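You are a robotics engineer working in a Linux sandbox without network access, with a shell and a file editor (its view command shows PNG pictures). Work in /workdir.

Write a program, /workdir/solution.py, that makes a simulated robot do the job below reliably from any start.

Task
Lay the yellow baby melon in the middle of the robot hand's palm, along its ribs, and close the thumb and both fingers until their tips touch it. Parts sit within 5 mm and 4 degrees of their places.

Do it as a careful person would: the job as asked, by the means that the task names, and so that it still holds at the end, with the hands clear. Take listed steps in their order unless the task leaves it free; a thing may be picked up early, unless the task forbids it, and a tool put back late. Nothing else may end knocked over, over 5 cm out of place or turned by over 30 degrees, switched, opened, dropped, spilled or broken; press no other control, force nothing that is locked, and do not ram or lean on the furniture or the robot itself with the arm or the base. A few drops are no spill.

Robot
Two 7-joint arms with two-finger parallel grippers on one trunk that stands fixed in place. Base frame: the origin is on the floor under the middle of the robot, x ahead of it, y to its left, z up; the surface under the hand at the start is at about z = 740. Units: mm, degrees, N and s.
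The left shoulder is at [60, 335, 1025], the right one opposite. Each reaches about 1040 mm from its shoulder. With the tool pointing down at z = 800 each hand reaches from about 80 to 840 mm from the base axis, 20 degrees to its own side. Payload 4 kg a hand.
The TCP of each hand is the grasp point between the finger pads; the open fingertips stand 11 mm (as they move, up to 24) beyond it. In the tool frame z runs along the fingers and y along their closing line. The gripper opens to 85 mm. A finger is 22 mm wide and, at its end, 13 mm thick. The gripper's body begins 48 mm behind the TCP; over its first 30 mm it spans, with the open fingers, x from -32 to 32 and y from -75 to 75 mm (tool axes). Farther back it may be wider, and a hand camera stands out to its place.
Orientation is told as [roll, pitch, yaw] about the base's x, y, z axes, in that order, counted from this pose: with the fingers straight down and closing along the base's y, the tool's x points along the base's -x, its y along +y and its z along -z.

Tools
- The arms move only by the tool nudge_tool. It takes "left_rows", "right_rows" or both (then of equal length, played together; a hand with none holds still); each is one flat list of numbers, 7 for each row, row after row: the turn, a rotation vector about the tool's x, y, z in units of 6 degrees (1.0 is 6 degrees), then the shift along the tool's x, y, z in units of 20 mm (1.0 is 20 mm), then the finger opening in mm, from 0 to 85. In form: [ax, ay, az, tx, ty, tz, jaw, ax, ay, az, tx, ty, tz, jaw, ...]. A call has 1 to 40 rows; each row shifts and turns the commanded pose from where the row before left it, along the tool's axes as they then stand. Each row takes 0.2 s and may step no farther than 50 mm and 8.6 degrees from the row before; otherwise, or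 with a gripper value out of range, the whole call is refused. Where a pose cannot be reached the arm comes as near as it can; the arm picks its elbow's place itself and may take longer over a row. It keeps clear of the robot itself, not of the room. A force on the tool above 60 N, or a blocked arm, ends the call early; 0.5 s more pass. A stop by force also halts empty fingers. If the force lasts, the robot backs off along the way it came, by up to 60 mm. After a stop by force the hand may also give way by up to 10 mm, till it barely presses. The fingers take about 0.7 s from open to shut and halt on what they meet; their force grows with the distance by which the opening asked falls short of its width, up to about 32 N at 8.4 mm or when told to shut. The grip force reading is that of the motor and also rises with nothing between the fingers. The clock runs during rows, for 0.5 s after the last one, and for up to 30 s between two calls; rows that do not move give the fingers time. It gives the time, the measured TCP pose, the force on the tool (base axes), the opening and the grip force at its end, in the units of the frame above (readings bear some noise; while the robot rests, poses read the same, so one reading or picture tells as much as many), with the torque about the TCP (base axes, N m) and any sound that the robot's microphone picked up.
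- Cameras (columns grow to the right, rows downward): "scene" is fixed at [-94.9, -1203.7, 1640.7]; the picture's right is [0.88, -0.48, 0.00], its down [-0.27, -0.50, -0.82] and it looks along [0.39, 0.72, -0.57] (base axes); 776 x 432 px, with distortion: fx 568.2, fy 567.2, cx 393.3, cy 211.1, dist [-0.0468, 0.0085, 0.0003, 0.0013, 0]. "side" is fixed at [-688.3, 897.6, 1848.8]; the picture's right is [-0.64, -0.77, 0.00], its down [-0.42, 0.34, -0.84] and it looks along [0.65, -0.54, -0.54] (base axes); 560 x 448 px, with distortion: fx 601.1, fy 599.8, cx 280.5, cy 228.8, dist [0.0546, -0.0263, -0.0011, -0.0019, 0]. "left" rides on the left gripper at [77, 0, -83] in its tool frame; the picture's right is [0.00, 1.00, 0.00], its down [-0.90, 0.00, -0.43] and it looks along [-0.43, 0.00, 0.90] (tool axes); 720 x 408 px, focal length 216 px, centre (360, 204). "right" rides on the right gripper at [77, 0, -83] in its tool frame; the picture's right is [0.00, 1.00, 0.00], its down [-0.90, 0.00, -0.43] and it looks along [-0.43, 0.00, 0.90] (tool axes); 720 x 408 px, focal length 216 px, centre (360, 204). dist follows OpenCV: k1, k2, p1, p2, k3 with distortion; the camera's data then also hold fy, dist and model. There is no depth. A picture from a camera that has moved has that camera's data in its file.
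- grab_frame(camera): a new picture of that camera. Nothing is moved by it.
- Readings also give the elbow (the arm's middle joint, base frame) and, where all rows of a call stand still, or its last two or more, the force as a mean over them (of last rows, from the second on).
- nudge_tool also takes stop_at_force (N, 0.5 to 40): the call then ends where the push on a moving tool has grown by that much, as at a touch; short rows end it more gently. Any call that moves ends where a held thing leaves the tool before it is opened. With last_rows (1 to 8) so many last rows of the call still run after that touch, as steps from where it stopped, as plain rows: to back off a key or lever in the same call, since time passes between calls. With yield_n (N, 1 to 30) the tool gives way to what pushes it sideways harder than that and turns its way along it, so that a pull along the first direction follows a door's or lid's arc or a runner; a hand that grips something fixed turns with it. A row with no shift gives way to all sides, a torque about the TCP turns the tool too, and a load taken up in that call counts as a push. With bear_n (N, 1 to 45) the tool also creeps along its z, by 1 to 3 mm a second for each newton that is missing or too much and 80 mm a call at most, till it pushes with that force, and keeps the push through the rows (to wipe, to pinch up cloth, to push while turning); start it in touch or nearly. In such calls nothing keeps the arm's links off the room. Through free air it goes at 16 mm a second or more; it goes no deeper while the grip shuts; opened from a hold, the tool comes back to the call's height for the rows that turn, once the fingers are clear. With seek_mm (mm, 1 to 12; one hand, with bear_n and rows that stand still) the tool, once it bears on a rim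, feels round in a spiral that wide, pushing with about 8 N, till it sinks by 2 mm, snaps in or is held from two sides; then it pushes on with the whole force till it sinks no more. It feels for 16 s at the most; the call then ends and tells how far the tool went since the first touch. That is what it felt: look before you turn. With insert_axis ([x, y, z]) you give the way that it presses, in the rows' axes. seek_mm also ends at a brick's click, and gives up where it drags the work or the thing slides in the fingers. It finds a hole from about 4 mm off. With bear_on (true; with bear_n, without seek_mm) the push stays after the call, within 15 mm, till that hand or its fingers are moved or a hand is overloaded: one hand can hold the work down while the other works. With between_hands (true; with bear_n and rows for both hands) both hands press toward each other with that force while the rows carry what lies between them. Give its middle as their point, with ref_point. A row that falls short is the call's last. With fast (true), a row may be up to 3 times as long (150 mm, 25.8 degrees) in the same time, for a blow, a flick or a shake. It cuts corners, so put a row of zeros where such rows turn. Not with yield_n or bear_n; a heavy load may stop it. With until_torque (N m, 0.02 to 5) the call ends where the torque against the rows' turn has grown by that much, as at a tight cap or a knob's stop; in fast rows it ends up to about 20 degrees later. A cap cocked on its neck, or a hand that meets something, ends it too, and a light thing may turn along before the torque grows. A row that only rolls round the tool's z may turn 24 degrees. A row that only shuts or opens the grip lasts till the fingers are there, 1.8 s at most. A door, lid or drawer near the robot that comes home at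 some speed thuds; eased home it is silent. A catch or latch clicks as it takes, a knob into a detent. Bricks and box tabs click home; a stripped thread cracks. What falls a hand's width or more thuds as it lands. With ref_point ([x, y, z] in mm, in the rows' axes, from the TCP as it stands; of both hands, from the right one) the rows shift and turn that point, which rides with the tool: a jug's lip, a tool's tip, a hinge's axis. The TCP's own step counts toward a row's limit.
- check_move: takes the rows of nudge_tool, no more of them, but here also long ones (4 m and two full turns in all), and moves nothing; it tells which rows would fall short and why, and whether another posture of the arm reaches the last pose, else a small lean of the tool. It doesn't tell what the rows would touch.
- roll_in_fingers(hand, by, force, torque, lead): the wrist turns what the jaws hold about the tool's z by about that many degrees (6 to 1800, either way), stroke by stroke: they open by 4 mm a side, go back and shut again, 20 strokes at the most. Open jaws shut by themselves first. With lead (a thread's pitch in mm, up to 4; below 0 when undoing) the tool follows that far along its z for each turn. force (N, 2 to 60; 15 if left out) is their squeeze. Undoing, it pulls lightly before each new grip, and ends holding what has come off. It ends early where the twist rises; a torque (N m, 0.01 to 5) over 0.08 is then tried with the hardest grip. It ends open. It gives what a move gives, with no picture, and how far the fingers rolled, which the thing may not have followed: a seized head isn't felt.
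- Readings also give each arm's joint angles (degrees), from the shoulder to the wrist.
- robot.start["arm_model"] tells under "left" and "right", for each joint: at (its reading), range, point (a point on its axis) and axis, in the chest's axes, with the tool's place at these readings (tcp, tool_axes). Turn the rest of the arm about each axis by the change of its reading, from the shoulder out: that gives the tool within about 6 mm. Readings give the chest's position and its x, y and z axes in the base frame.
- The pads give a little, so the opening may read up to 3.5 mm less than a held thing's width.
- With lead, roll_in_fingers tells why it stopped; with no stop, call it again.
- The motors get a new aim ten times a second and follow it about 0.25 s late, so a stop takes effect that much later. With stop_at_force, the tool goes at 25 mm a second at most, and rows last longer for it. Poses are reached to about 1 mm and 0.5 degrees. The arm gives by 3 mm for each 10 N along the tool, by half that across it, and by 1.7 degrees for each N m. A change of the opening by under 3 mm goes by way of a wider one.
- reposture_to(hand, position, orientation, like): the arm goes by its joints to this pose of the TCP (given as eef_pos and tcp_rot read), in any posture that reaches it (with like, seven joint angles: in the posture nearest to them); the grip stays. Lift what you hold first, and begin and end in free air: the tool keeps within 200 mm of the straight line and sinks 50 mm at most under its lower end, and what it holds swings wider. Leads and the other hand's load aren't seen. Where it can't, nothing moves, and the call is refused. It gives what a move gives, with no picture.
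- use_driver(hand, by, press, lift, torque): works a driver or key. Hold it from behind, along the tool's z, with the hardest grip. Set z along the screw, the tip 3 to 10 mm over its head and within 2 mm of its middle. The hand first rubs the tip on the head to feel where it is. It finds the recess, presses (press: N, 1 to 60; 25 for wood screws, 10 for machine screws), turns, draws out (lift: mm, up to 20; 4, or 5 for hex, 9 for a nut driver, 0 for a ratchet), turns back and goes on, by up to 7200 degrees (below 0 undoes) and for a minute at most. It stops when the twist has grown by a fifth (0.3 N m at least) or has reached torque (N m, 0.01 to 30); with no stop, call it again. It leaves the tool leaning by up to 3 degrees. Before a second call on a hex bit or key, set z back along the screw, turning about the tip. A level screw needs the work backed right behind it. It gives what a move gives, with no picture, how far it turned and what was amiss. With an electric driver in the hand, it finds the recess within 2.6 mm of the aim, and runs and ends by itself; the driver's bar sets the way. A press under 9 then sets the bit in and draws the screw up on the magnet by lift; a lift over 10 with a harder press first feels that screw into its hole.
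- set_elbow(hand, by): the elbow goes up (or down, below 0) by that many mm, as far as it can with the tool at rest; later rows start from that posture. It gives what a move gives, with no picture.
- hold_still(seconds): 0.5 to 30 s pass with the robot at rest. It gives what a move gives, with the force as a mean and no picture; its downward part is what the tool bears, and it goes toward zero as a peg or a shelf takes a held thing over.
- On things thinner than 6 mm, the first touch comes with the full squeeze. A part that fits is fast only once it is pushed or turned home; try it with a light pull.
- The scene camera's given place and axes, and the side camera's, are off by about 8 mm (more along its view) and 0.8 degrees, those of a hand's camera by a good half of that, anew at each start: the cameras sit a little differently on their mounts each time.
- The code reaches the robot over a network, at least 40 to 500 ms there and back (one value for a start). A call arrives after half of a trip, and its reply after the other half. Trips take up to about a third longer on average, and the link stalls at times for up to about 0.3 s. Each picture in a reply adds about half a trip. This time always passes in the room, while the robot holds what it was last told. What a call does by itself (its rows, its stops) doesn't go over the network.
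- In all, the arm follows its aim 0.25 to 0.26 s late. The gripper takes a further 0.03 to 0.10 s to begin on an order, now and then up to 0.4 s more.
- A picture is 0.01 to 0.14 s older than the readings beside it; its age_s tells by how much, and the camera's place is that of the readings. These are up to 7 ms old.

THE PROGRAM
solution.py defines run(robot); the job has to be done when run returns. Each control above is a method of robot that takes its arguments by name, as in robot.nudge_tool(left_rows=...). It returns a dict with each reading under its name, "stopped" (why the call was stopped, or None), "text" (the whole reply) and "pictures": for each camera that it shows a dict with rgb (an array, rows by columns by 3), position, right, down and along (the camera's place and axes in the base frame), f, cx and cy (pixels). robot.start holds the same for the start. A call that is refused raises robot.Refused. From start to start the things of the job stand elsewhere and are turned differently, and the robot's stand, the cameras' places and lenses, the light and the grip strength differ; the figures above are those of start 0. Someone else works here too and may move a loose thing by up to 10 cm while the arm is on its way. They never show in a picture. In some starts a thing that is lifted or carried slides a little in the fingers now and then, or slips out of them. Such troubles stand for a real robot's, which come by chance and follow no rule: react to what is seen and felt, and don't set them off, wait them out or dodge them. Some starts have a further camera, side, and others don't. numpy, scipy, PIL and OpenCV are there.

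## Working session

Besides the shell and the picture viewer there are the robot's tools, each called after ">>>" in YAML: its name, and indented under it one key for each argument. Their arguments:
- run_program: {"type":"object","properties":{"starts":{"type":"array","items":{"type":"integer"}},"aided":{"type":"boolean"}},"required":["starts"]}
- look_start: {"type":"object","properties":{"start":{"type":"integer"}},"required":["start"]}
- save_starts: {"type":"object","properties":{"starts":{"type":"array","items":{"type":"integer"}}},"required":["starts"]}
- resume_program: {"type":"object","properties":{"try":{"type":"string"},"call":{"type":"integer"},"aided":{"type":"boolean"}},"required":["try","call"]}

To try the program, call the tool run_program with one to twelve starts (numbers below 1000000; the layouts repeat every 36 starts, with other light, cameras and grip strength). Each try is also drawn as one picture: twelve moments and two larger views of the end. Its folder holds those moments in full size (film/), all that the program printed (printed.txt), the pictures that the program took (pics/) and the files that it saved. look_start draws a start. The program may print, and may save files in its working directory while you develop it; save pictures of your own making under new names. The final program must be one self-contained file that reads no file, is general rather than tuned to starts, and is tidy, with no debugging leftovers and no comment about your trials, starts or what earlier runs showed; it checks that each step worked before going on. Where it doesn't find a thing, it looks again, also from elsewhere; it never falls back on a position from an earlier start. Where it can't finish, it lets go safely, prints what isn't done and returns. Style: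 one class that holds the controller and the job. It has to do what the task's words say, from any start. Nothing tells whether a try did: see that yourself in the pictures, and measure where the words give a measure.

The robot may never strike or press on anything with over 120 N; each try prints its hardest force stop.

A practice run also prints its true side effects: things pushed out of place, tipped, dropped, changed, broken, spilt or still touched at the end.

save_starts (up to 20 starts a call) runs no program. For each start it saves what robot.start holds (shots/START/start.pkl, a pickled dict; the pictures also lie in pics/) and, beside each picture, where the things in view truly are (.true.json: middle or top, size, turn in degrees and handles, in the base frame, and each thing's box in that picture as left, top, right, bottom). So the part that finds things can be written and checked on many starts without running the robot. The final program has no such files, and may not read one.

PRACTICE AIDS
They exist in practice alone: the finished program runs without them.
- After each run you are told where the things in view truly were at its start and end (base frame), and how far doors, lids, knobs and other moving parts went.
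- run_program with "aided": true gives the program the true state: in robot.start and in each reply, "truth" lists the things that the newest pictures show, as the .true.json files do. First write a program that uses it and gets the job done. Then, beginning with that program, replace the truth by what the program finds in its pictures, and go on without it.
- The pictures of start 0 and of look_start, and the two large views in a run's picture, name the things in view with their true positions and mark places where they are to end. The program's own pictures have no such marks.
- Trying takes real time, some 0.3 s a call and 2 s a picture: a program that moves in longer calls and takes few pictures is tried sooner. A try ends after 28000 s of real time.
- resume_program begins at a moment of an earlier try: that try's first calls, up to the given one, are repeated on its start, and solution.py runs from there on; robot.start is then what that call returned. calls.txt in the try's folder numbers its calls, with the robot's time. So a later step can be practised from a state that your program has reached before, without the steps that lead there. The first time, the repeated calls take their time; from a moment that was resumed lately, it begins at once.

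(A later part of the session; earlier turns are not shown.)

>>> run_program:
  starts: [264,265,266,267,268,269,270,271,272,273,274,275]

```text
start 264: the program ran to its end; ended at 291 s after 141 calls; force stops 0; side effects: none; picture: runs/036_start264/film.png
truly, at the start (base frame, mm): baby melon middle [489.0, 31.0, 767.0], turned -162.0 degrees; robot back finger middle [387.0, -200.0, 826.0], turned to -0.0 degrees (shut 0.0, open 96.0); robot front finger middle [352.0, -200.0, 826.0], turned to -0.0 degrees (shut 0.0, open 96.0); robot thumb middle [370.0, -40.0, 826.0], turned to -0.0 degrees (shut 0.0, open 96.0); melon rest middle [340.0, 130.0, 744.0], turned -90.0 degrees; leaflet middle [598.0, -474.0, 873.0], turned -93.0 degrees
truly, at the end (base frame, mm): baby melon middle [369.0, -122.0, 851.0], turned -180.0 degrees; leaflet middle [598.0, -474.0, 873.0], turned -93.0 degrees; robot front finger middle [352.0, -162.0, 851.0], turned to 79.9 degrees (shut 0.0, open 96.0); robot back finger middle [387.0, -162.0, 851.0], turned to 80.3 degrees (shut 0.0, open 96.0)
truly, parts that move: robot back finger turns from 0 (shut) to 96 (open) degrees: -0 at the start, -0 to 80.9 on the way, 80.3 at the end; robot front finger turns from 0 (shut) to 96 (open) degrees: -0 at the start, -0 to 80.3 on the way, 79.9 at the end; robot thumb turns from 0 (shut) to 96 (open) degrees: -0 at the start, -0 to 81.7 on the way, 81.5 at the end
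The melon lies in the palm, and the thumb and both fingers touch it.

start 265: the program ran to its end; ended at 268 s after 134 calls; force stops 0; side effects: none; picture: runs/036_start265/film.png
truly, at the start (base frame, mm): baby melon middle [381.0, -76.0, 767.0], turned -179.0 degrees; leaflet middle [636.0, -401.0, 873.0], turned -94.0 degrees; robot thumb middle [370.0, -140.0, 826.0], turned to -0.0 degrees (shut 0.0, open 96.0); robot back finger middle [388.0, -300.0, 826.0], turned to -0.0 degrees (shut 0.0, open 96.0); robot front finger middle [353.0, -300.0, 826.0], turned to -0.0 degrees (shut 0.0, open 96.0); melon rest middle [340.0, 30.0, 744.0], turned -90.0 degrees
truly, at the end (base frame, mm): baby melon middle [371.0, -220.0, 851.0], turned 180.0 degrees; robot front finger middle [353.0, -261.0, 851.0], turned to 81.1 degrees (shut 0.0, open 96.0); robot back finger middle [388.0, -261.0, 851.0], turned to 80.8 degrees (shut 0.0, open 96.0); robot thumb middle [370.0, -179.0, 851.0], turned to 80.6 degrees (shut 0.0, open 96.0); leaflet middle [636.0, -401.0, 873.0], turned -94.0 degrees
truly, parts that move: robot thumb turns from 0 (shut) to 96 (open) degrees: -0 at the start, -0 to 80.7 on the way, 80.6 at the end; robot back finger turns from 0 (shut) to 96 (open) degrees: -0 at the start, -0 to 81 on the way, 80.8 at the end; robot front finger turns from 0 (shut) to 96 (open) degrees: -0 at the start, -0 to 81.3 on the way, 81.1 at the end
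The melon lies in the palm, and the thumb and both fingers touch it.

start 266: the program ran to its end; ended at 278 s after 136 calls; force stops 0; side effects: none; picture: runs/036_start266/film.png
truly, at the start (base frame, mm): baby melon middle [447.0, 114.0, 767.0], turned 165.0 degrees; robot back finger middle [387.0, -200.0, 826.0], turned to -0.0 degrees (shut 0.0, open 96.0); robot front finger middle [352.0, -200.0, 826.0], turned to -0.0 degrees (shut 0.0, open 96.0); robot thumb middle [370.0, -40.0, 826.0], turned to -0.0 degrees (shut 0.0, open 96.0); leaflet middle [740.0, -370.0, 873.0], turned -94.0 degrees; melon rest middle [340.0, 130.0, 744.0], turned -90.0 degrees
truly, at the end (base frame, mm): baby melon middle [370.0, -120.0, 851.0], turned -179.0 degrees; robot front finger middle [352.0, -161.0, 851.0], turned to 80.8 degrees (shut 0.0, open 96.0); robot back finger middle [387.0, -161.0, 851.0], turned to 81.1 degrees (shut 0.0, open 96.0)
truly, parts that move: robot back finger turns from 0 (shut) to 96 (open) degrees: -0 at the start, -0 to 81.5 on the way, 81.1 at the end; robot front finger turns from 0 (shut) to 96 (open) degrees: -0 at the start, -0 to 81.1 on the way, 80.8 at the end; robot thumb turns from 0 (shut) to 96 (open) degrees: -0 at the start, -0 to 80.7 on the way, 80.6 at the end
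The melon lies in the palm, and the thumb and both fingers touch it.

start 267: the program ran to its end; ended at 322 s after 167 calls; force stops 0; side effects: none; picture: runs/036_start267/film.png
truly, at the start (base frame, mm): baby melon middle [306.0, 176.0, 767.0], turned -17.0 degrees; robot back finger middle [438.0, -200.0, 826.0], turned to -0.0 degrees (shut 0.0, open 96.0); robot front finger middle [403.0, -200.0, 826.0], turned to -0.0 degrees (shut 0.0, open 96.0); robot thumb middle [420.0, -40.0, 826.0], turned to -0.0 degrees (shut 0.0, open 96.0); melon rest middle [390.0, 130.0, 744.0], turned -90.0 degrees
truly, at the end (base frame, mm): baby melon middle [421.0, -121.0, 851.0], turned 0.0 degrees; robot front finger middle [403.0, -161.0, 851.0], turned to 80.7 degrees (shut 0.0, open 96.0); robot back finger middle [438.0, -161.0, 851.0], turned to 80.6 degrees (shut 0.0, open 96.0)
truly, parts that move: robot back finger turns from 0 (shut) to 96 (open) degrees: -0 at the start, -0 to 80.7 on the way, 80.6 at the end; robot front finger turns from 0 (shut) to 96 (open) degrees: -0 at the start, -0 to 80.8 on the way, 80.7 at the end; robot thumb turns from 0 (shut) to 96 (open) degrees: -0 at the start, -0 to 81.2 on the way, 81.1 at the end
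The melon slipped out of the fingers.
The melon lies in the palm, and the thumb and both fingers touch it.

start 268: the program ran to its end; ended at 276 s after 135 calls; force stops 0; side effects: none; picture: runs/036_start268/film.png
truly, at the start (base frame, mm): baby melon middle [455.0, 34.0, 767.0], turned -65.0 degrees; robot back finger middle [387.0, -250.0, 826.0], turned to -0.0 degrees (shut 0.0, open 96.0); robot front finger middle [352.0, -250.0, 826.0], turned to -0.0 degrees (shut 0.0, open 96.0); leaflet middle [603.0, -345.0, 873.0], turned -81.0 degrees; robot thumb middle [370.0, -90.0, 826.0], turned to -0.0 degrees (shut 0.0, open 96.0); melon rest middle [340.0, 80.0, 744.0], turned -90.0 degrees
truly, at the end (base frame, mm): baby melon middle [370.0, -171.0, 851.0], turned 1.0 degrees; robot front finger middle [352.0, -212.0, 851.0], turned to 80.0 degrees (shut 0.0, open 96.0); robot back finger middle [387.0, -212.0, 851.0], turned to 80.4 degrees (shut 0.0, open 96.0); leaflet middle [603.0, -345.0, 873.0], turned -81.0 degrees; robot thumb middle [370.0, -129.0, 851.0], turned to 81.4 degrees (shut 0.0, open 96.0)
truly, parts that move: robot back finger turns from 0 (shut) to 96 (open) degrees: -0 at the start, -0 to 80.5 on the way, 80.4 at the end; robot front finger turns from 0 (shut) to 96 (open) degrees: -0 at the start, -0 to 80.1 on the way, 80 at the end; robot thumb turns from 0 (shut) to 96 (open) degrees: -0 at the start, -0 to 81.7 on the way, 81.4 at the end
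The melon lies in the palm, and the thumb and both fingers touch it.

start 269: the program ran to its end; ended at 273 s after 134 calls; force stops 0; side effects: none; picture: runs/036_start269/film.png
truly, at the start (base frame, mm): baby melon middle [487.0, 218.0, 767.0], turned -29.0 degrees; robot back finger middle [438.0, -200.0, 826.0], turned to -0.0 degrees (shut 0.0, open 96.0); robot front finger middle [403.0, -200.0, 826.0], turned to -0.0 degrees (shut 0.0, open 96.0); robot thumb middle [420.0, -40.0, 826.0], turned to -0.0 degrees (shut 0.0, open 96.0); melon rest middle [361.0, 123.0, 744.0], turned -63.0 degrees; leaflet middle [633.0, -382.0, 873.0], turned -97.0 degrees
truly, at the end (base frame, mm): baby melon middle [421.0, -121.0, 851.0], turned 1.0 degrees; robot front finger middle [403.0, -161.0, 851.0], turned to 80.6 degrees (shut 0.0, open 96.0); leaflet middle [633.0, -382.0, 873.0], turned -97.0 degrees; robot back finger middle [438.0, -161.0, 851.0], turned to 80.6 degrees (shut 0.0, open 96.0)
truly, parts that move: robot back finger turns from 0 (shut) to 96 (open) degrees: -0 at the start, -0 to 80.7 on the way, 80.6 at the end; robot front finger turns from 0 (shut) to 96 (open) degrees: -0 at the start, -0 to 80.7 on the way, 80.6 at the end; robot thumb turns from 0 (shut) to 96 (open) degrees: -0 at the start, -0 to 81.6 on the way, 81.3 at the end
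The melon lies in the palm, and the thumb and both fingers touch it.

start 270: the program ran to its end; ended at 344 s after 165 calls; force stops 0; side effects: none; picture: runs/036_start270/film.png
truly, at the start (base frame, mm): baby melon middle [336.0, 135.0, 767.0], turned -95.0 degrees; robot back finger middle [437.0, -100.0, 826.0], turned to -0.0 degrees (shut 0.0, open 96.0); robot front finger middle [402.0, -100.0, 826.0], turned to -0.0 degrees (shut 0.0, open 96.0); robot thumb middle [420.0, 60.0, 826.0], turned to -0.0 degrees (shut 0.0, open 96.0); melon rest middle [390.0, 230.0, 744.0], turned -90.0 degrees; leaflet middle [749.0, -284.0, 873.0], turned -108.0 degrees
truly, at the end (base frame, mm): baby melon middle [421.0, -21.0, 851.0], turned -180.0 degrees; melon rest middle [390.0, 230.0, 744.0], turned -90.0 degrees
truly, parts that move: robot back finger turns from 0 (shut) to 96 (open) degrees: -0 at the start, -0 to 80.7 on the way, 80.5 at the end; robot front finger turns from 0 (shut) to 96 (open) degrees: -0 at the start, -0 to 81 on the way, 80.8 at the end; robot thumb turns from 0 (shut) to 96 (open) degrees: -0 at the start, -0 to 81.1 on the way, 81 at the end
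The melon does not lie right in the palm yet.
The melon lies in the palm, and the thumb and both fingers touch it.

start 271: the program ran to its end; ended at 453 s after 234 calls; force stops 0; side effects: none; picture: runs/036_start271/film.png
truly, at the start (base frame, mm): baby melon middle [332.0, 118.0, 767.0], turned -2.0 degrees; robot back finger middle [387.0, -100.0, 826.0], turned to -0.0 degrees (shut 0.0, open 96.0); robot front finger middle [352.0, -100.0, 826.0], turned to -0.0 degrees (shut 0.0, open 96.0); robot thumb middle [370.0, 60.0, 826.0], turned to -0.0 degrees (shut 0.0, open 96.0); melon rest middle [340.0, 230.0, 744.0], turned -90.0 degrees; leaflet middle [617.0, -357.0, 873.0], turned -93.0 degrees
truly, at the end (base frame, mm): baby melon middle [369.0, -21.0, 851.0], turned -180.0 degrees; leaflet middle [617.0, -357.0, 873.0], turned -93.0 degrees; melon rest middle [340.0, 230.0, 744.0], turned -90.0 degrees
truly, parts that move: robot back finger turns from 0 (shut) to 96 (open) degrees: -0 at the start, -0 to 80.8 on the way, 80.5 at the end; robot front finger turns from 0 (shut) to 96 (open) degrees: -0 at the start, -0 to 80.5 on the way, 80.3 at the end; robot thumb turns from 0 (shut) to 96 (open) degrees: -0 at the start, -0 to 81.4 on the way, 81.2 at the end
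The melon is not where it was.
The melon slipped out of the fingers.
The melon slipped out of the fingers.
The melon slipped out of the fingers.
The melon lies in the palm, and the thumb and both fingers touch it.

start 272: the program ran to its end; ended at 294 s after 135 calls; force stops 0; side effects: none; picture: runs/036_start272/film.png
truly, at the start (base frame, mm): baby melon middle [554.0, 270.0, 767.0], turned 1.0 degrees; robot front finger middle [452.0, -150.0, 826.0], turned to -0.0 degrees (shut 0.0, open 96.0); robot back finger middle [487.0, -150.0, 826.0], turned to -0.0 degrees (shut 0.0, open 96.0); robot thumb middle [470.0, 10.0, 826.0], turned to -0.0 degrees (shut 0.0, open 96.0); melon rest middle [440.0, 180.0, 744.0], turned -90.0 degrees
truly, at the end (base frame, mm): baby melon middle [469.0, -71.0, 851.0], turned 1.0 degrees
truly, parts that move: robot front finger turns from 0 (shut) to 96 (open) degrees: -0 at the start, -0 to 79.9 on the way, 79.8 at the end; robot back finger turns from 0 (shut) to 96 (open) degrees: -0 at the start, -0 to 80.7 on the way, 80.6 at the end; robot thumb turns from 0 (shut) to 96 (open) degrees: -0 at the start, -0 to 81.7 on the way, 81.4 at the end
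The melon lies in the palm, and the thumb and both fingers touch it.

start 273: the program ran to its end; ended at 338 s after 167 calls; force stops 0; side effects: none; picture: runs/036_start273/film.png
truly, at the start (base frame, mm): baby melon middle [274.0, 214.0, 767.0], turned -122.0 degrees; robot thumb middle [370.0, 10.0, 826.0], turned to -0.0 degrees (shut 0.0, open 96.0); robot back finger middle [387.0, -150.0, 826.0], turned to -0.0 degrees (shut 0.0, open 96.0); robot front finger middle [352.0, -150.0, 826.0], turned to -0.0 degrees (shut 0.0, open 96.0); melon rest middle [340.0, 180.0, 744.0], turned -90.0 degrees
truly, at the end (base frame, mm): baby melon middle [370.0, -70.0, 850.0], turned -180.0 degrees; leaflet middle [639.0, -389.0, 873.0], turned -96.0 degrees; robot front finger middle [352.0, -111.0, 851.0], turned to 81.1 degrees (shut 0.0, open 96.0); robot back finger middle [387.0, -111.0, 851.0], turned to 81.0 degrees (shut 0.0, open 96.0)
truly, parts that move: robot thumb turns from 0 (shut) to 96 (open) degrees: -0 at the start, -0 to 80.8 on the way, 80.7 at the end; robot back finger turns from 0 (shut) to 96 (open) degrees: -0 at the start, -0 to 81.3 on the way, 81 at the end; robot front finger turns from 0 (shut) to 96 (open) degrees: -0 at the start, -0 to 81.3 on the way, 81.1 at the end
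The melon is not where it was.
The melon lies in the palm, and the thumb and both fingers touch it.

start 274: the program ran to its end; ended at 290 s after 138 calls; force stops 0; side effects: none; picture: runs/036_start274/film.png
truly, at the start (base frame, mm): baby melon middle [480.0, 175.0, 767.0], turned 52.0 degrees; robot front finger middle [403.0, -250.0, 826.0], turned to -0.0 degrees (shut 0.0, open 96.0); robot back finger middle [438.0, -250.0, 826.0], turned to -0.0 degrees (shut 0.0, open 96.0); robot thumb middle [420.0, -90.0, 826.0], turned to -0.0 degrees (shut 0.0, open 96.0); melon rest middle [390.0, 80.0, 744.0], turned -90.0 degrees; leaflet middle [639.0, -422.0, 873.0], turned -69.0 degrees
truly, at the end (base frame, mm): baby melon middle [419.0, -170.0, 851.0], turned 0.0 degrees; robot front finger middle [403.0, -211.0, 851.0], turned to 80.2 degrees (shut 0.0, open 96.0); robot back finger middle [438.0, -211.0, 851.0], turned to 80.8 degrees (shut 0.0, open 96.0); leaflet middle [639.0, -422.0, 873.0], turned -69.0 degrees; robot thumb middle [420.0, -129.0, 851.0], turned to 81.1 degrees (shut 0.0, open 96.0)
truly, parts that move: robot front finger turns from 0 (shut) to 96 (open) degrees: -0 at the start, -0 to 80.3 on the way, 80.2 at the end; robot back finger turns from 0 (shut) to 96 (open) degrees: -0 at the start, -0 to 81 on the way, 80.8 at the end; robot thumb turns from 0 (shut) to 96 (open) degrees: -0 at the start, -0 to 81.6 on the way, 81.1 at the end
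The melon lies in the palm, and the thumb and both fingers touch it.

start 275: the program ran to its end; ended at 345 s after 162 calls; force stops 0; side effects: none; picture: runs/036_start275/film.png
truly, at the start (base frame, mm): baby melon middle [408.0, 260.0, 767.0], turned 140.0 degrees; robot thumb middle [420.0, -40.0, 826.0], turned to -0.0 degrees (shut 0.0, open 96.0); robot back finger middle [437.0, -200.0, 826.0], turned to -0.0 degrees (shut 0.0, open 96.0); robot front finger middle [402.0, -200.0, 826.0], turned to -0.0 degrees (shut 0.0, open 96.0); melon rest middle [390.0, 130.0, 744.0], turned -90.0 degrees
truly, at the end (base frame, mm): baby melon middle [421.0, -121.0, 851.0], turned -180.0 degrees; robot front finger middle [402.0, -161.0, 851.0], turned to 80.7 degrees (shut 0.0, open 96.0); robot back finger middle [437.0, -161.0, 851.0], turned to 80.4 degrees (shut 0.0, open 96.0); leaflet middle [689.0, -456.0, 873.0], turned -87.0 degrees
truly, parts that move: robot thumb turns from 0 (shut) to 96 (open) degrees: -0 at the start, -0 to 81.7 on the way, 81 at the end; robot back finger turns from 0 (shut) to 96 (open) degrees: -0 at the start, -0 to 80.6 on the way, 80.4 at the end; robot front finger turns from 0 (shut) to 96 (open) degrees: -0 at the start, -0 to 80.8 on the way, 80.7 at the end
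The melon slipped out of the fingers.
The melon lies in the palm, and the thumb and both fingers touch it.
```

>>> run_program:
  starts: [276,277,278,279,280,281,282,283,284,285,286,287]

```text
start 276: the program ran to its end; ended at 281 s after 134 calls; force stops 0; side effects: none; picture: runs/037_start276/film.png
truly, at the start (base frame, mm): baby melon middle [468.0, 21.0, 766.0], turned 84.0 degrees; robot back finger middle [387.0, -200.0, 826.0], turned to -0.0 degrees (shut 0.0, open 96.0); robot front finger middle [352.0, -200.0, 826.0], turned to -0.0 degrees (shut 0.0, open 96.0); robot thumb middle [370.0, -40.0, 826.0], turned to -0.0 degrees (shut 0.0, open 96.0); leaflet middle [607.0, -377.0, 873.0], turned -83.0 degrees; melon rest middle [316.0, 45.0, 744.0], turned -87.0 degrees
truly, at the end (base frame, mm): baby melon middle [371.0, -121.0, 850.0], turned 180.0 degrees; leaflet middle [607.0, -377.0, 873.0], turned -83.0 degrees; robot front finger middle [352.0, -161.0, 851.0], turned to 80.8 degrees (shut 0.0, open 96.0); robot back finger middle [387.0, -162.0, 851.0], turned to 80.2 degrees (shut 0.0, open 96.0)
truly, parts that move: robot back finger turns from 0 (shut) to 96 (open) degrees: -0 at the start, -0 to 80.5 on the way, 80.2 at the end; robot front finger turns from 0 (shut) to 96 (open) degrees: -0 at the start, -0 to 81 on the way, 80.8 at the end; robot thumb turns from 0 (shut) to 96 (open) degrees: -0 at the start, -0 to 81.3 on the way, 81.2 at the end
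The melon lies in the palm, and the thumb and both fingers touch it.

start 277: the program ran to its end; ended at 309 s after 137 calls; force stops 0; side effects: none; picture: runs/037_start277/film.png
truly, at the start (base frame, mm): baby melon middle [335.0, 67.0, 767.0], turned -68.0 degrees; robot back finger middle [437.0, -200.0, 826.0], turned to -0.0 degrees (shut 0.0, open 96.0); robot front finger middle [402.0, -200.0, 826.0], turned to -0.0 degrees (shut 0.0, open 96.0); robot thumb middle [420.0, -40.0, 826.0], turned to -0.0 degrees (shut 0.0, open 96.0); leaflet middle [715.0, -301.0, 873.0], turned -93.0 degrees; melon rest middle [390.0, 130.0, 744.0], turned -90.0 degrees
truly, at the end (base frame, mm): baby melon middle [419.0, -120.0, 851.0], turned 180.0 degrees; robot front finger middle [402.0, -161.0, 851.0], turned to 80.8 degrees (shut 0.0, open 96.0); robot back finger middle [437.0, -161.0, 851.0], turned to 80.9 degrees (shut 0.0, open 96.0)
truly, parts that move: robot back finger turns from 0 (shut) to 96 (open) degrees: -0 at the start, -0 to 81.2 on the way, 80.9 at the end; robot front finger turns from 0 (shut) to 96 (open) degrees: -0 at the start, -0 to 81 on the way, 80.8 at the end; robot thumb turns from 0 (shut) to 96 (open) degrees: -0 at the start, -0 to 81 on the way, 80.7 at the end
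The melon lies in the palm, and the thumb and both fingers touch it.

start 278: the program ran to its end; ended at 300 s after 163 calls; force stops 0; side effects: none; picture: runs/037_start278/film.png
truly, at the start (base frame, mm): baby melon middle [330.0, 124.0, 767.0], turned -14.0 degrees; robot front finger middle [402.0, -250.0, 826.0], turned to -0.0 degrees (shut 0.0, open 96.0); robot back finger middle [437.0, -250.0, 826.0], turned to -0.0 degrees (shut 0.0, open 96.0); robot thumb middle [420.0, -90.0, 826.0], turned to -0.0 degrees (shut 0.0, open 96.0); melon rest middle [390.0, 80.0, 744.0], turned -90.0 degrees; leaflet middle [725.0, -326.0, 873.0], turned -84.0 degrees
truly, at the end (base frame, mm): baby melon middle [419.0, -169.0, 851.0], turned 0.0 degrees; robot front finger middle [402.0, -211.0, 851.0], turned to 81.4 degrees (shut 0.0, open 96.0); robot back finger middle [437.0, -211.0, 851.0], turned to 81.7 degrees (shut 0.0, open 96.0); robot thumb middle [420.0, -128.0, 851.0], turned to 80.0 degrees (shut 0.0, open 96.0)
truly, parts that move: robot front finger turns from 0 (shut) to 96 (open) degrees: -0 at the start, -0 to 81.6 on the way, 81.4 at the end; robot back finger turns from 0 (shut) to 96 (open) degrees: -0 at the start, -0 to 81.9 on the way, 81.7 at the end; robot thumb turns from 0 (shut) to 96 (open) degrees: -0 at the start, -0 to 80.8 on the way, 80 at the end
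The melon does not lie right in the palm yet.
The melon lies in the palm, and the thumb and both fingers touch it.

start 279: the program ran to its end; ended at 268 s after 134 calls; force stops 0; side effects: none; picture: runs/037_start279/film.png
truly, at the start (base frame, mm): baby melon middle [259.0, 143.0, 767.0], turned -97.0 degrees; robot back finger middle [387.0, -200.0, 826.0], turned to -0.0 degrees (shut 0.0, open 96.0); robot thumb middle [370.0, -40.0, 826.0], turned to -0.0 degrees (shut 0.0, open 96.0); robot front finger middle [352.0, -200.0, 826.0], turned to -0.0 degrees (shut 0.0, open 96.0); melon rest middle [340.0, 130.0, 744.0], turned -90.0 degrees
truly, at the end (base frame, mm): baby melon middle [370.0, -121.0, 851.0], turned 180.0 degrees; robot front finger middle [352.0, -162.0, 851.0], turned to 80.3 degrees (shut 0.0, open 96.0); robot back finger middle [387.0, -162.0, 851.0], turned to 80.1 degrees (shut 0.0, open 96.0)
truly, parts that move: robot back finger turns from 0 (shut) to 96 (open) degrees: -0 at the start, -0 to 80.4 on the way, 80.1 at the end; robot thumb turns from 0 (shut) to 96 (open) degrees: -0 at the start, -0 to 81.5 on the way, 81.4 at the end; robot front finger turns from 0 (shut) to 96 (open) degrees: -0 at the start, -0 to 80.5 on the way, 80.3 at the end
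The melon lies in the palm, and the thumb and both fingers touch it.

start 280: the program ran to its end; ended at 318 s after 163 calls; force stops 0; side effects: none; picture: runs/037_start280/film.png
truly, at the start (base frame, mm): baby melon middle [300.0, 162.0, 767.0], turned -97.0 degrees; robot front finger middle [402.0, -250.0, 826.0], turned to -0.0 degrees (shut 0.0, open 96.0); robot back finger middle [437.0, -250.0, 826.0], turned to -0.0 degrees (shut 0.0, open 96.0); robot thumb middle [420.0, -90.0, 826.0], turned to -0.0 degrees (shut 0.0, open 96.0); leaflet middle [623.0, -364.0, 873.0], turned -79.0 degrees; melon rest middle [390.0, 80.0, 744.0], turned -90.0 degrees
truly, at the end (base frame, mm): baby melon middle [419.0, -170.0, 851.0], turned 0.0 degrees; robot front finger middle [402.0, -211.0, 851.0], turned to 80.7 degrees (shut 0.0, open 96.0); robot back finger middle [437.0, -211.0, 851.0], turned to 81.3 degrees (shut 0.0, open 96.0); leaflet middle [623.0, -364.0, 873.0], turned -79.0 degrees; robot thumb middle [420.0, -129.0, 851.0], turned to 80.6 degrees (shut 0.0, open 96.0)
truly, parts that move: robot front finger turns from 0 (shut) to 96 (open) degrees: -0 at the start, -0 to 80.9 on the way, 80.7 at the end; robot back finger turns from 0 (shut) to 96 (open) degrees: -0 at the start, -0 to 81.6 on the way, 81.3 at the end; robot thumb turns from 0 (shut) to 96 (open) degrees: -0 at the start, -0 to 80.7 on the way, 80.6 at the end
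The melon is not where it was.
The melon lies in the palm, and the thumb and both fingers touch it.

start 281: the program ran to its end; ended at 285 s after 136 calls; force stops 0; side effects: none; picture: runs/037_start281/film.png
truly, at the start (base frame, mm): baby melon middle [566.0, 19.0, 767.0], turned -27.0 degrees; robot front finger middle [452.0, -250.0, 826.0], turned to -0.0 degrees (shut 0.0, open 96.0); robot back finger middle [487.0, -250.0, 826.0], turned to -0.0 degrees (shut 0.0, open 96.0); robot thumb middle [470.0, -90.0, 826.0], turned to -0.0 degrees (shut 0.0, open 96.0); melon rest middle [440.0, 80.0, 744.0], turned -90.0 degrees; leaflet middle [724.0, -320.0, 873.0], turned -110.0 degrees
truly, at the end (base frame, mm): baby melon middle [468.0, -171.0, 851.0], turned -1.0 degrees; robot front finger middle [452.0, -212.0, 851.0], turned to 80.1 degrees (shut 0.0, open 96.0); robot back finger middle [487.0, -211.0, 851.0], turned to 80.8 degrees (shut 0.0, open 96.0); robot thumb middle [470.0, -129.0, 851.0], turned to 81.2 degrees (shut 0.0, open 96.0)
truly, parts that move: robot front finger turns from 0 (shut) to 96 (open) degrees: -0 at the start, -0 to 80.3 on the way, 80.1 at the end; robot back finger turns from 0 (shut) to 96 (open) degrees: -0 at the start, -0 to 81 on the way, 80.8 at the end; robot thumb turns from 0 (shut) to 96 (open) degrees: -0 at the start, -0 to 81.3 on the way, 81.2 at the end
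The melon lies in the palm, and the thumb and both fingers touch it.

start 282: the program ran to its end; ended at 310 s after 138 calls; force stops 0; side effects: none; picture: runs/037_start282/film.png
truly, at the start (base frame, mm): baby melon middle [356.0, 114.0, 767.0], turned -110.0 degrees; robot back finger middle [437.0, -100.0, 826.0], turned to -0.0 degrees (shut 0.0, open 96.0); robot front finger middle [402.0, -100.0, 826.0], turned to -0.0 degrees (shut 0.0, open 96.0); robot thumb middle [420.0, 60.0, 826.0], turned to -0.0 degrees (shut 0.0, open 96.0); melon rest middle [390.0, 230.0, 744.0], turned -90.0 degrees; leaflet middle [703.0, -161.0, 873.0], turned -72.0 degrees
truly, at the end (base frame, mm): baby melon middle [419.0, -21.0, 851.0], turned 0.0 degrees; melon rest middle [390.0, 230.0, 744.0], turned -90.0 degrees
truly, parts that move: robot back finger turns from 0 (shut) to 96 (open) degrees: -0 at the start, -0 to 80.8 on the way, 80.7 at the end; robot front finger turns from 0 (shut) to 96 (open) degrees: -0 at the start, -0 to 80.3 on the way, 80.3 at the end; robot thumb turns from 0 (shut) to 96 (open) degrees: -0 at the start, -0 to 81.6 on the way, 81.2 at the end
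The melon lies in the palm, and the thumb and both fingers touch it.

start 283: the program ran to its end; ended at 338 s after 185 calls; force stops 0; side effects: none; picture: runs/037_start283/film.png
truly, at the start (base frame, mm): baby melon middle [486.0, 306.0, 767.0], turned 66.0 degrees; robot front finger middle [402.0, -100.0, 826.0], turned to -0.0 degrees (shut 0.0, open 96.0); robot back finger middle [437.0, -100.0, 826.0], turned to -0.0 degrees (shut 0.0, open 96.0); robot thumb middle [420.0, 60.0, 826.0], turned to -0.0 degrees (shut 0.0, open 96.0); melon rest middle [390.0, 230.0, 744.0], turned -90.0 degrees; leaflet middle [669.0, -196.0, 873.0], turned -102.0 degrees
truly, at the end (base frame, mm): baby melon middle [420.0, -21.0, 850.0], turned 1.0 degrees; melon rest middle [390.0, 230.0, 744.0], turned -90.0 degrees
truly, parts that move: robot front finger turns from 0 (shut) to 96 (open) degrees: -0 at the start, -0 to 80.2 on the way, 80.1 at the end; robot back finger turns from 0 (shut) to 96 (open) degrees: -0 at the start, -0 to 80.5 on the way, 80.3 at the end; robot thumb turns from 0 (shut) to 96 (open) degrees: -0 at the start, -0 to 81.5 on the way, 81.3 at the end
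The melon is not where it was.
The melon does not lie right in the palm yet.
The melon lies in the palm, and the thumb and both fingers touch it.

start 284: the program ran to its end; ended at 369 s after 157 calls; force stops 0; side effects: none; picture: runs/037_start284/film.png
truly, at the start (base frame, mm): baby melon middle [427.0, 160.0, 766.0], turned 148.0 degrees; robot back finger middle [437.0, -150.0, 826.0], turned to -0.0 degrees (shut 0.0, open 96.0); robot front finger middle [402.0, -150.0, 826.0], turned to -0.0 degrees (shut 0.0, open 96.0); leaflet middle [626.0, -223.0, 873.0], turned -96.0 degrees; robot thumb middle [420.0, 10.0, 826.0], turned to -0.0 degrees (shut 0.0, open 96.0); melon rest middle [325.0, 82.0, 744.0], turned -88.0 degrees
truly, at the end (base frame, mm): baby melon middle [418.0, -71.0, 850.0], turned -180.0 degrees; robot front finger middle [402.0, -112.0, 851.0], turned to 80.0 degrees (shut 0.0, open 96.0)
truly, parts that move: robot back finger turns from 0 (shut) to 96 (open) degrees: -0 at the start, -0 to 80.7 on the way, 80.6 at the end; robot front finger turns from 0 (shut) to 96 (open) degrees: -0 at the start, -0 to 80 on the way, 80 at the end; robot thumb turns from 0 (shut) to 96 (open) degrees: -0 at the start, -0 to 81.6 on the way, 81.2 at the end
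The melon slipped out of the fingers.
The melon lies in the palm, and the thumb and both fingers touch it.

start 285: the program ran to its end; ended at 369 s after 202 calls; force stops 0; side effects: none; picture: runs/037_start285/film.png
truly, at the start (base frame, mm): baby melon middle [501.0, 95.0, 767.0], turned -56.0 degrees; robot back finger middle [387.0, -250.0, 826.0], turned to -0.0 degrees (shut 0.0, open 96.0); robot front finger middle [352.0, -250.0, 826.0], turned to -0.0 degrees (shut 0.0, open 96.0); robot thumb middle [370.0, -90.0, 826.0], turned to -0.0 degrees (shut 0.0, open 96.0); melon rest middle [340.0, 80.0, 744.0], turned -90.0 degrees; leaflet middle [620.0, -469.0, 873.0], turned -103.0 degrees
truly, at the end (base frame, mm): baby melon middle [367.0, -172.0, 850.0], turned 0.0 degrees; robot front finger middle [352.0, -212.0, 851.0], turned to 79.5 degrees (shut 0.0, open 96.0); robot back finger middle [387.0, -211.0, 851.0], turned to 80.6 degrees (shut 0.0, open 96.0); leaflet middle [620.0, -469.0, 873.0], turned -103.0 degrees; robot thumb middle [370.0, -129.0, 851.0], turned to 81.7 degrees (shut 0.0, open 96.0)
truly, parts that move: robot back finger turns from 0 (shut) to 96 (open) degrees: -0 at the start, -0 to 80.7 on the way, 80.6 at the end; robot front finger turns from 0 (shut) to 96 (open) degrees: -0 at the start, -0 to 79.6 on the way, 79.5 at the end; robot thumb turns from 0 (shut) to 96 (open) degrees: -0 at the start, -0 to 81.8 on the way, 81.7 at the end
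The melon slipped out of the fingers.
The melon is not where it was.
The melon slipped out of the fingers.
The melon lies in the palm, and the thumb and both fingers touch it.

start 286: the program ran to its end; ended at 354 s after 158 calls; force stops 0; side effects: none; picture: runs/037_start286/film.png
truly, at the start (base frame, mm): baby melon middle [629.0, 39.0, 767.0], turned -128.0 degrees; robot front finger middle [452.0, -200.0, 826.0], turned to -0.0 degrees (shut 0.0, open 96.0); robot back finger middle [487.0, -200.0, 826.0], turned to -0.0 degrees (shut 0.0, open 96.0); robot thumb middle [470.0, -40.0, 826.0], turned to -0.0 degrees (shut 0.0, open 96.0); melon rest middle [440.0, 130.0, 744.0], turned -90.0 degrees; leaflet middle [726.0, -297.0, 873.0], turned -72.0 degrees
truly, at the end (base frame, mm): baby melon middle [469.0, -119.0, 851.0], turned 0.0 degrees; robot front finger middle [452.0, -161.0, 851.0], turned to 81.1 degrees (shut 0.0, open 96.0); robot back finger middle [487.0, -161.0, 851.0], turned to 81.6 degrees (shut 0.0, open 96.0)
truly, parts that move: robot front finger turns from 0 (shut) to 96 (open) degrees: -0 at the start, -0 to 81.3 on the way, 81.1 at the end; robot back finger turns from 0 (shut) to 96 (open) degrees: -0 at the start, -0 to 81.8 on the way, 81.6 at the end; robot thumb turns from 0 (shut) to 96 (open) degrees: -0 at the start, -0 to 80.7 on the way, 80.2 at the end
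The melon slipped out of the fingers.
The melon lies in the palm, and the thumb and both fingers touch it.

start 287: the program ran to its end; ended at 273 s after 136 calls; force stops 0; side effects: none; picture: runs/037_start287/film.png
truly, at the start (base frame, mm): baby melon middle [672.0, 35.0, 766.0], turned 49.0 degrees; robot back finger middle [487.0, -200.0, 826.0], turned to -0.0 degrees (shut 0.0, open 96.0); robot front finger middle [452.0, -200.0, 826.0], turned to -0.0 degrees (shut 0.0, open 96.0); robot thumb middle [470.0, -40.0, 826.0], turned to -0.0 degrees (shut 0.0, open 96.0); leaflet middle [707.0, -419.0, 873.0], turned -89.0 degrees; melon rest middle [567.0, 82.0, 744.0], turned -78.0 degrees
truly, at the end (base frame, mm): baby melon middle [471.0, -121.0, 850.0], turned 0.0 degrees; robot front finger middle [452.0, -161.0, 851.0], turned to 80.5 degrees (shut 0.0, open 96.0); robot back finger middle [487.0, -162.0, 851.0], turned to 79.9 degrees (shut 0.0, open 96.0)
truly, parts that move: robot back finger turns from 0 (shut) to 96 (open) degrees: -0 at the start, -0 to 80.2 on the way, 79.9 at the end; robot front finger turns from 0 (shut) to 96 (open) degrees: -0 at the start, -0 to 80.7 on the way, 80.5 at the end; robot thumb turns from 0 (shut) to 96 (open) degrees: -0 at the start, -0 to 81.6 on the way, 81.3 at the end
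The melon lies in the palm, and the thumb and both fingers touch it.
```

View /workdir/runs/035_start254/film.png

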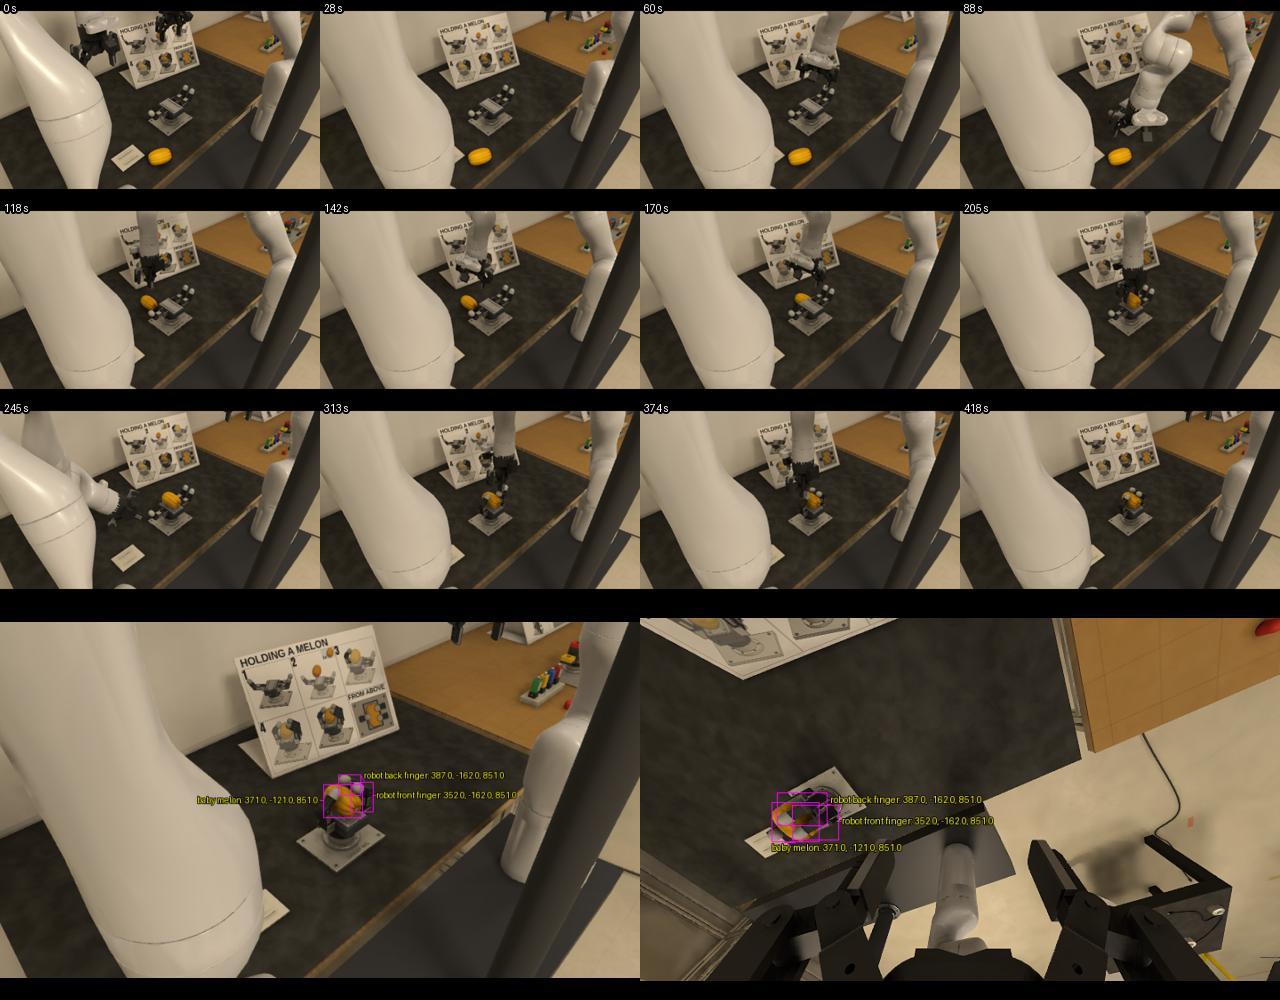

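View /workdir/runs/036_start271/film.png

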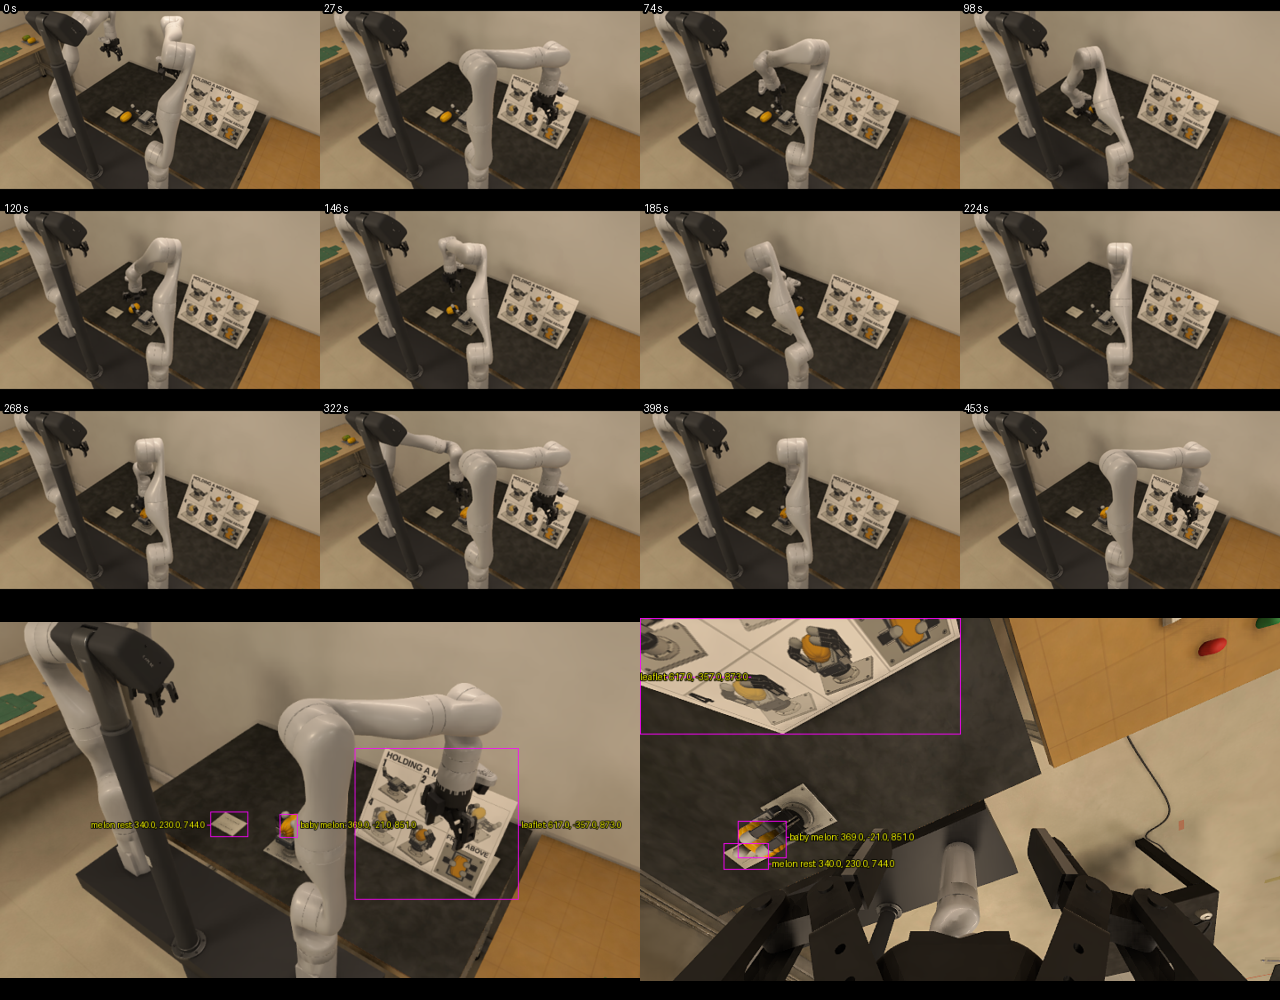

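View /workdir/runs/037_start285/film.png

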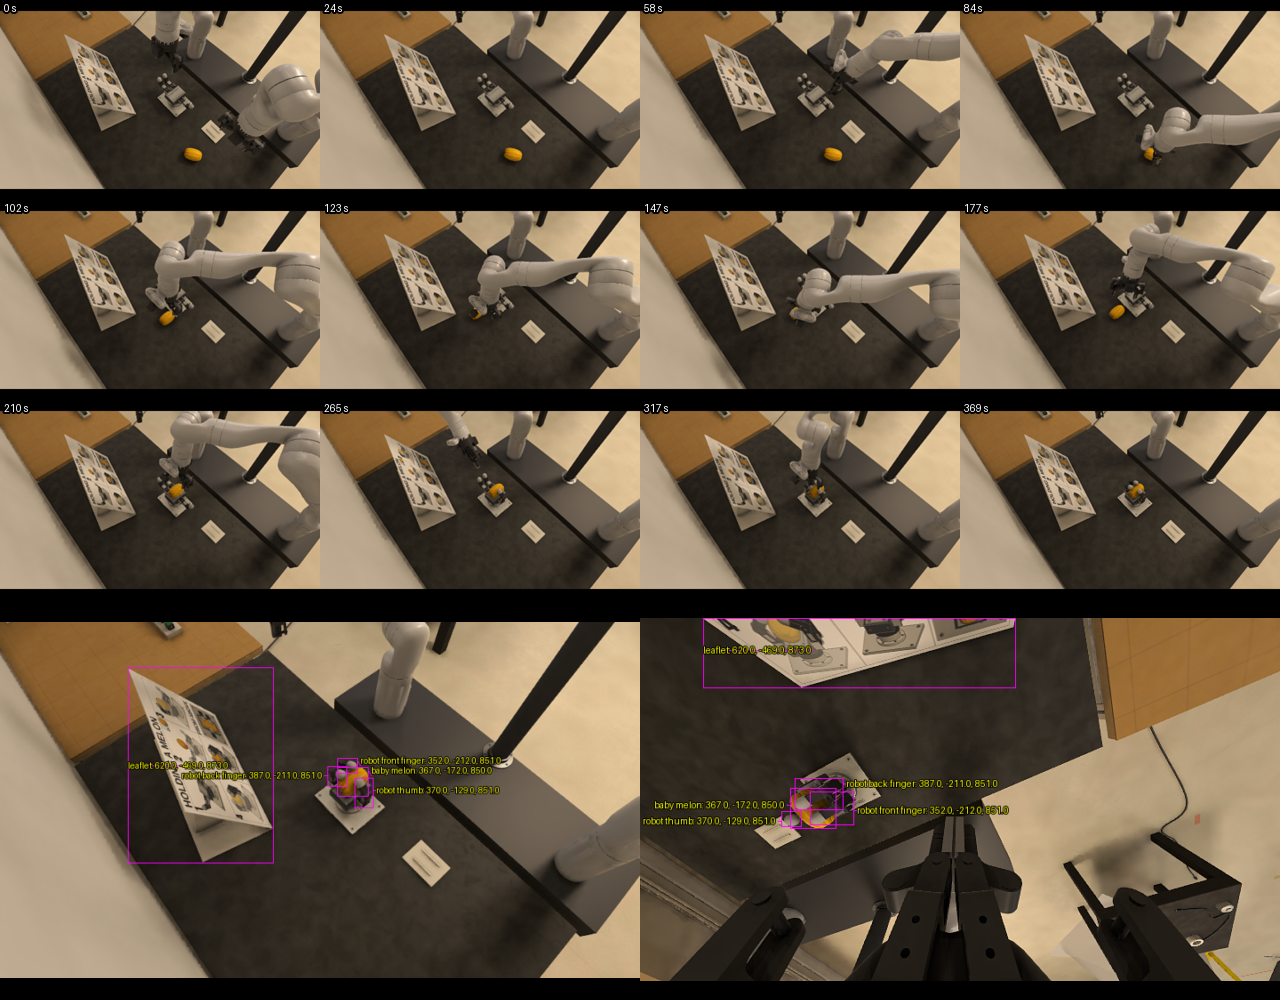

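```bash
cd /workdir; md5sum solution.py runs/03[5-7]_start*/solution.py | awk '{print $1}' | sort | uniq -c; for k in "slipped" "not where" "does not lie right" "Stopped" "missed" "Something stopped" "both fingers touch"; do echo "$k: $(grep -l "$k" runs/03[5-7]_start*/printed.txt | wc -l) tries, $(cat runs/03[5-7]_start*/printed.txt | grep -c "$k") times"; done; grep -nE "open\(|truth|pickle|imwrite|#.*(start|trial|run )" solution.py
```

```text
     37 44291fcb37c6239ce01dbb4c508208eb
slipped: 8 tries, 11 times
not where: 6 tries, 6 times
does not lie right: 3 tries, 3 times
Stopped: 0 tries, 0 times
missed: 0 tries, 0 times
Something stopped: 0 tries, 0 times
both fingers touch: 36 tries, 36 times
```

>>> run_program:
  starts: [456789]

```text
start 456789: the program ran to its end; ended at 284 s after 140 calls; force stops 0; side effects: none; picture: runs/038_start456789/film.png
truly, at the start (base frame, mm): baby melon middle [274.0, 214.0, 767.0], turned -122.0 degrees; robot back finger middle [387.0, -150.0, 826.0], turned to -0.0 degrees (shut 0.0, open 96.0); robot front finger middle [352.0, -150.0, 826.0], turned to -0.0 degrees (shut 0.0, open 96.0); robot thumb middle [370.0, 10.0, 826.0], turned to -0.0 degrees (shut 0.0, open 96.0); leaflet middle [639.0, -389.0, 873.0], turned -96.0 degrees; melon rest middle [340.0, 180.0, 744.0], turned -90.0 degrees
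truly, at the end (base frame, mm): baby melon middle [370.0, -71.0, 851.0], turned -180.0 degrees; leaflet middle [639.0, -389.0, 873.0], turned -96.0 degrees; robot front finger middle [352.0, -112.0, 851.0], turned to 80.2 degrees (shut 0.0, open 96.0); robot back finger middle [387.0, -112.0, 851.0], turned to 80.2 degrees (shut 0.0, open 96.0)
truly, parts that move: robot back finger turns from 0 (shut) to 96 (open) degrees: -0 at the start, -0 to 80.5 on the way, 80.2 at the end; robot front finger turns from 0 (shut) to 96 (open) degrees: -0 at the start, -0 to 80.4 on the way, 80.2 at the end; robot thumb turns from 0 (shut) to 96 (open) degrees: -0 at the start, -0 to 81.4 on the way, 81.4 at the end
The melon lies in the palm, and the thumb and both fingers touch it.
```

```bash
cd /workdir; for s in 7013 48271 90125 161803 246813 333667 470011 555013 692837 738291 851063 987001; do ls -d runs/*_start$s shots/$s 2>/dev/null; done; echo checked
```

```text
checked
```

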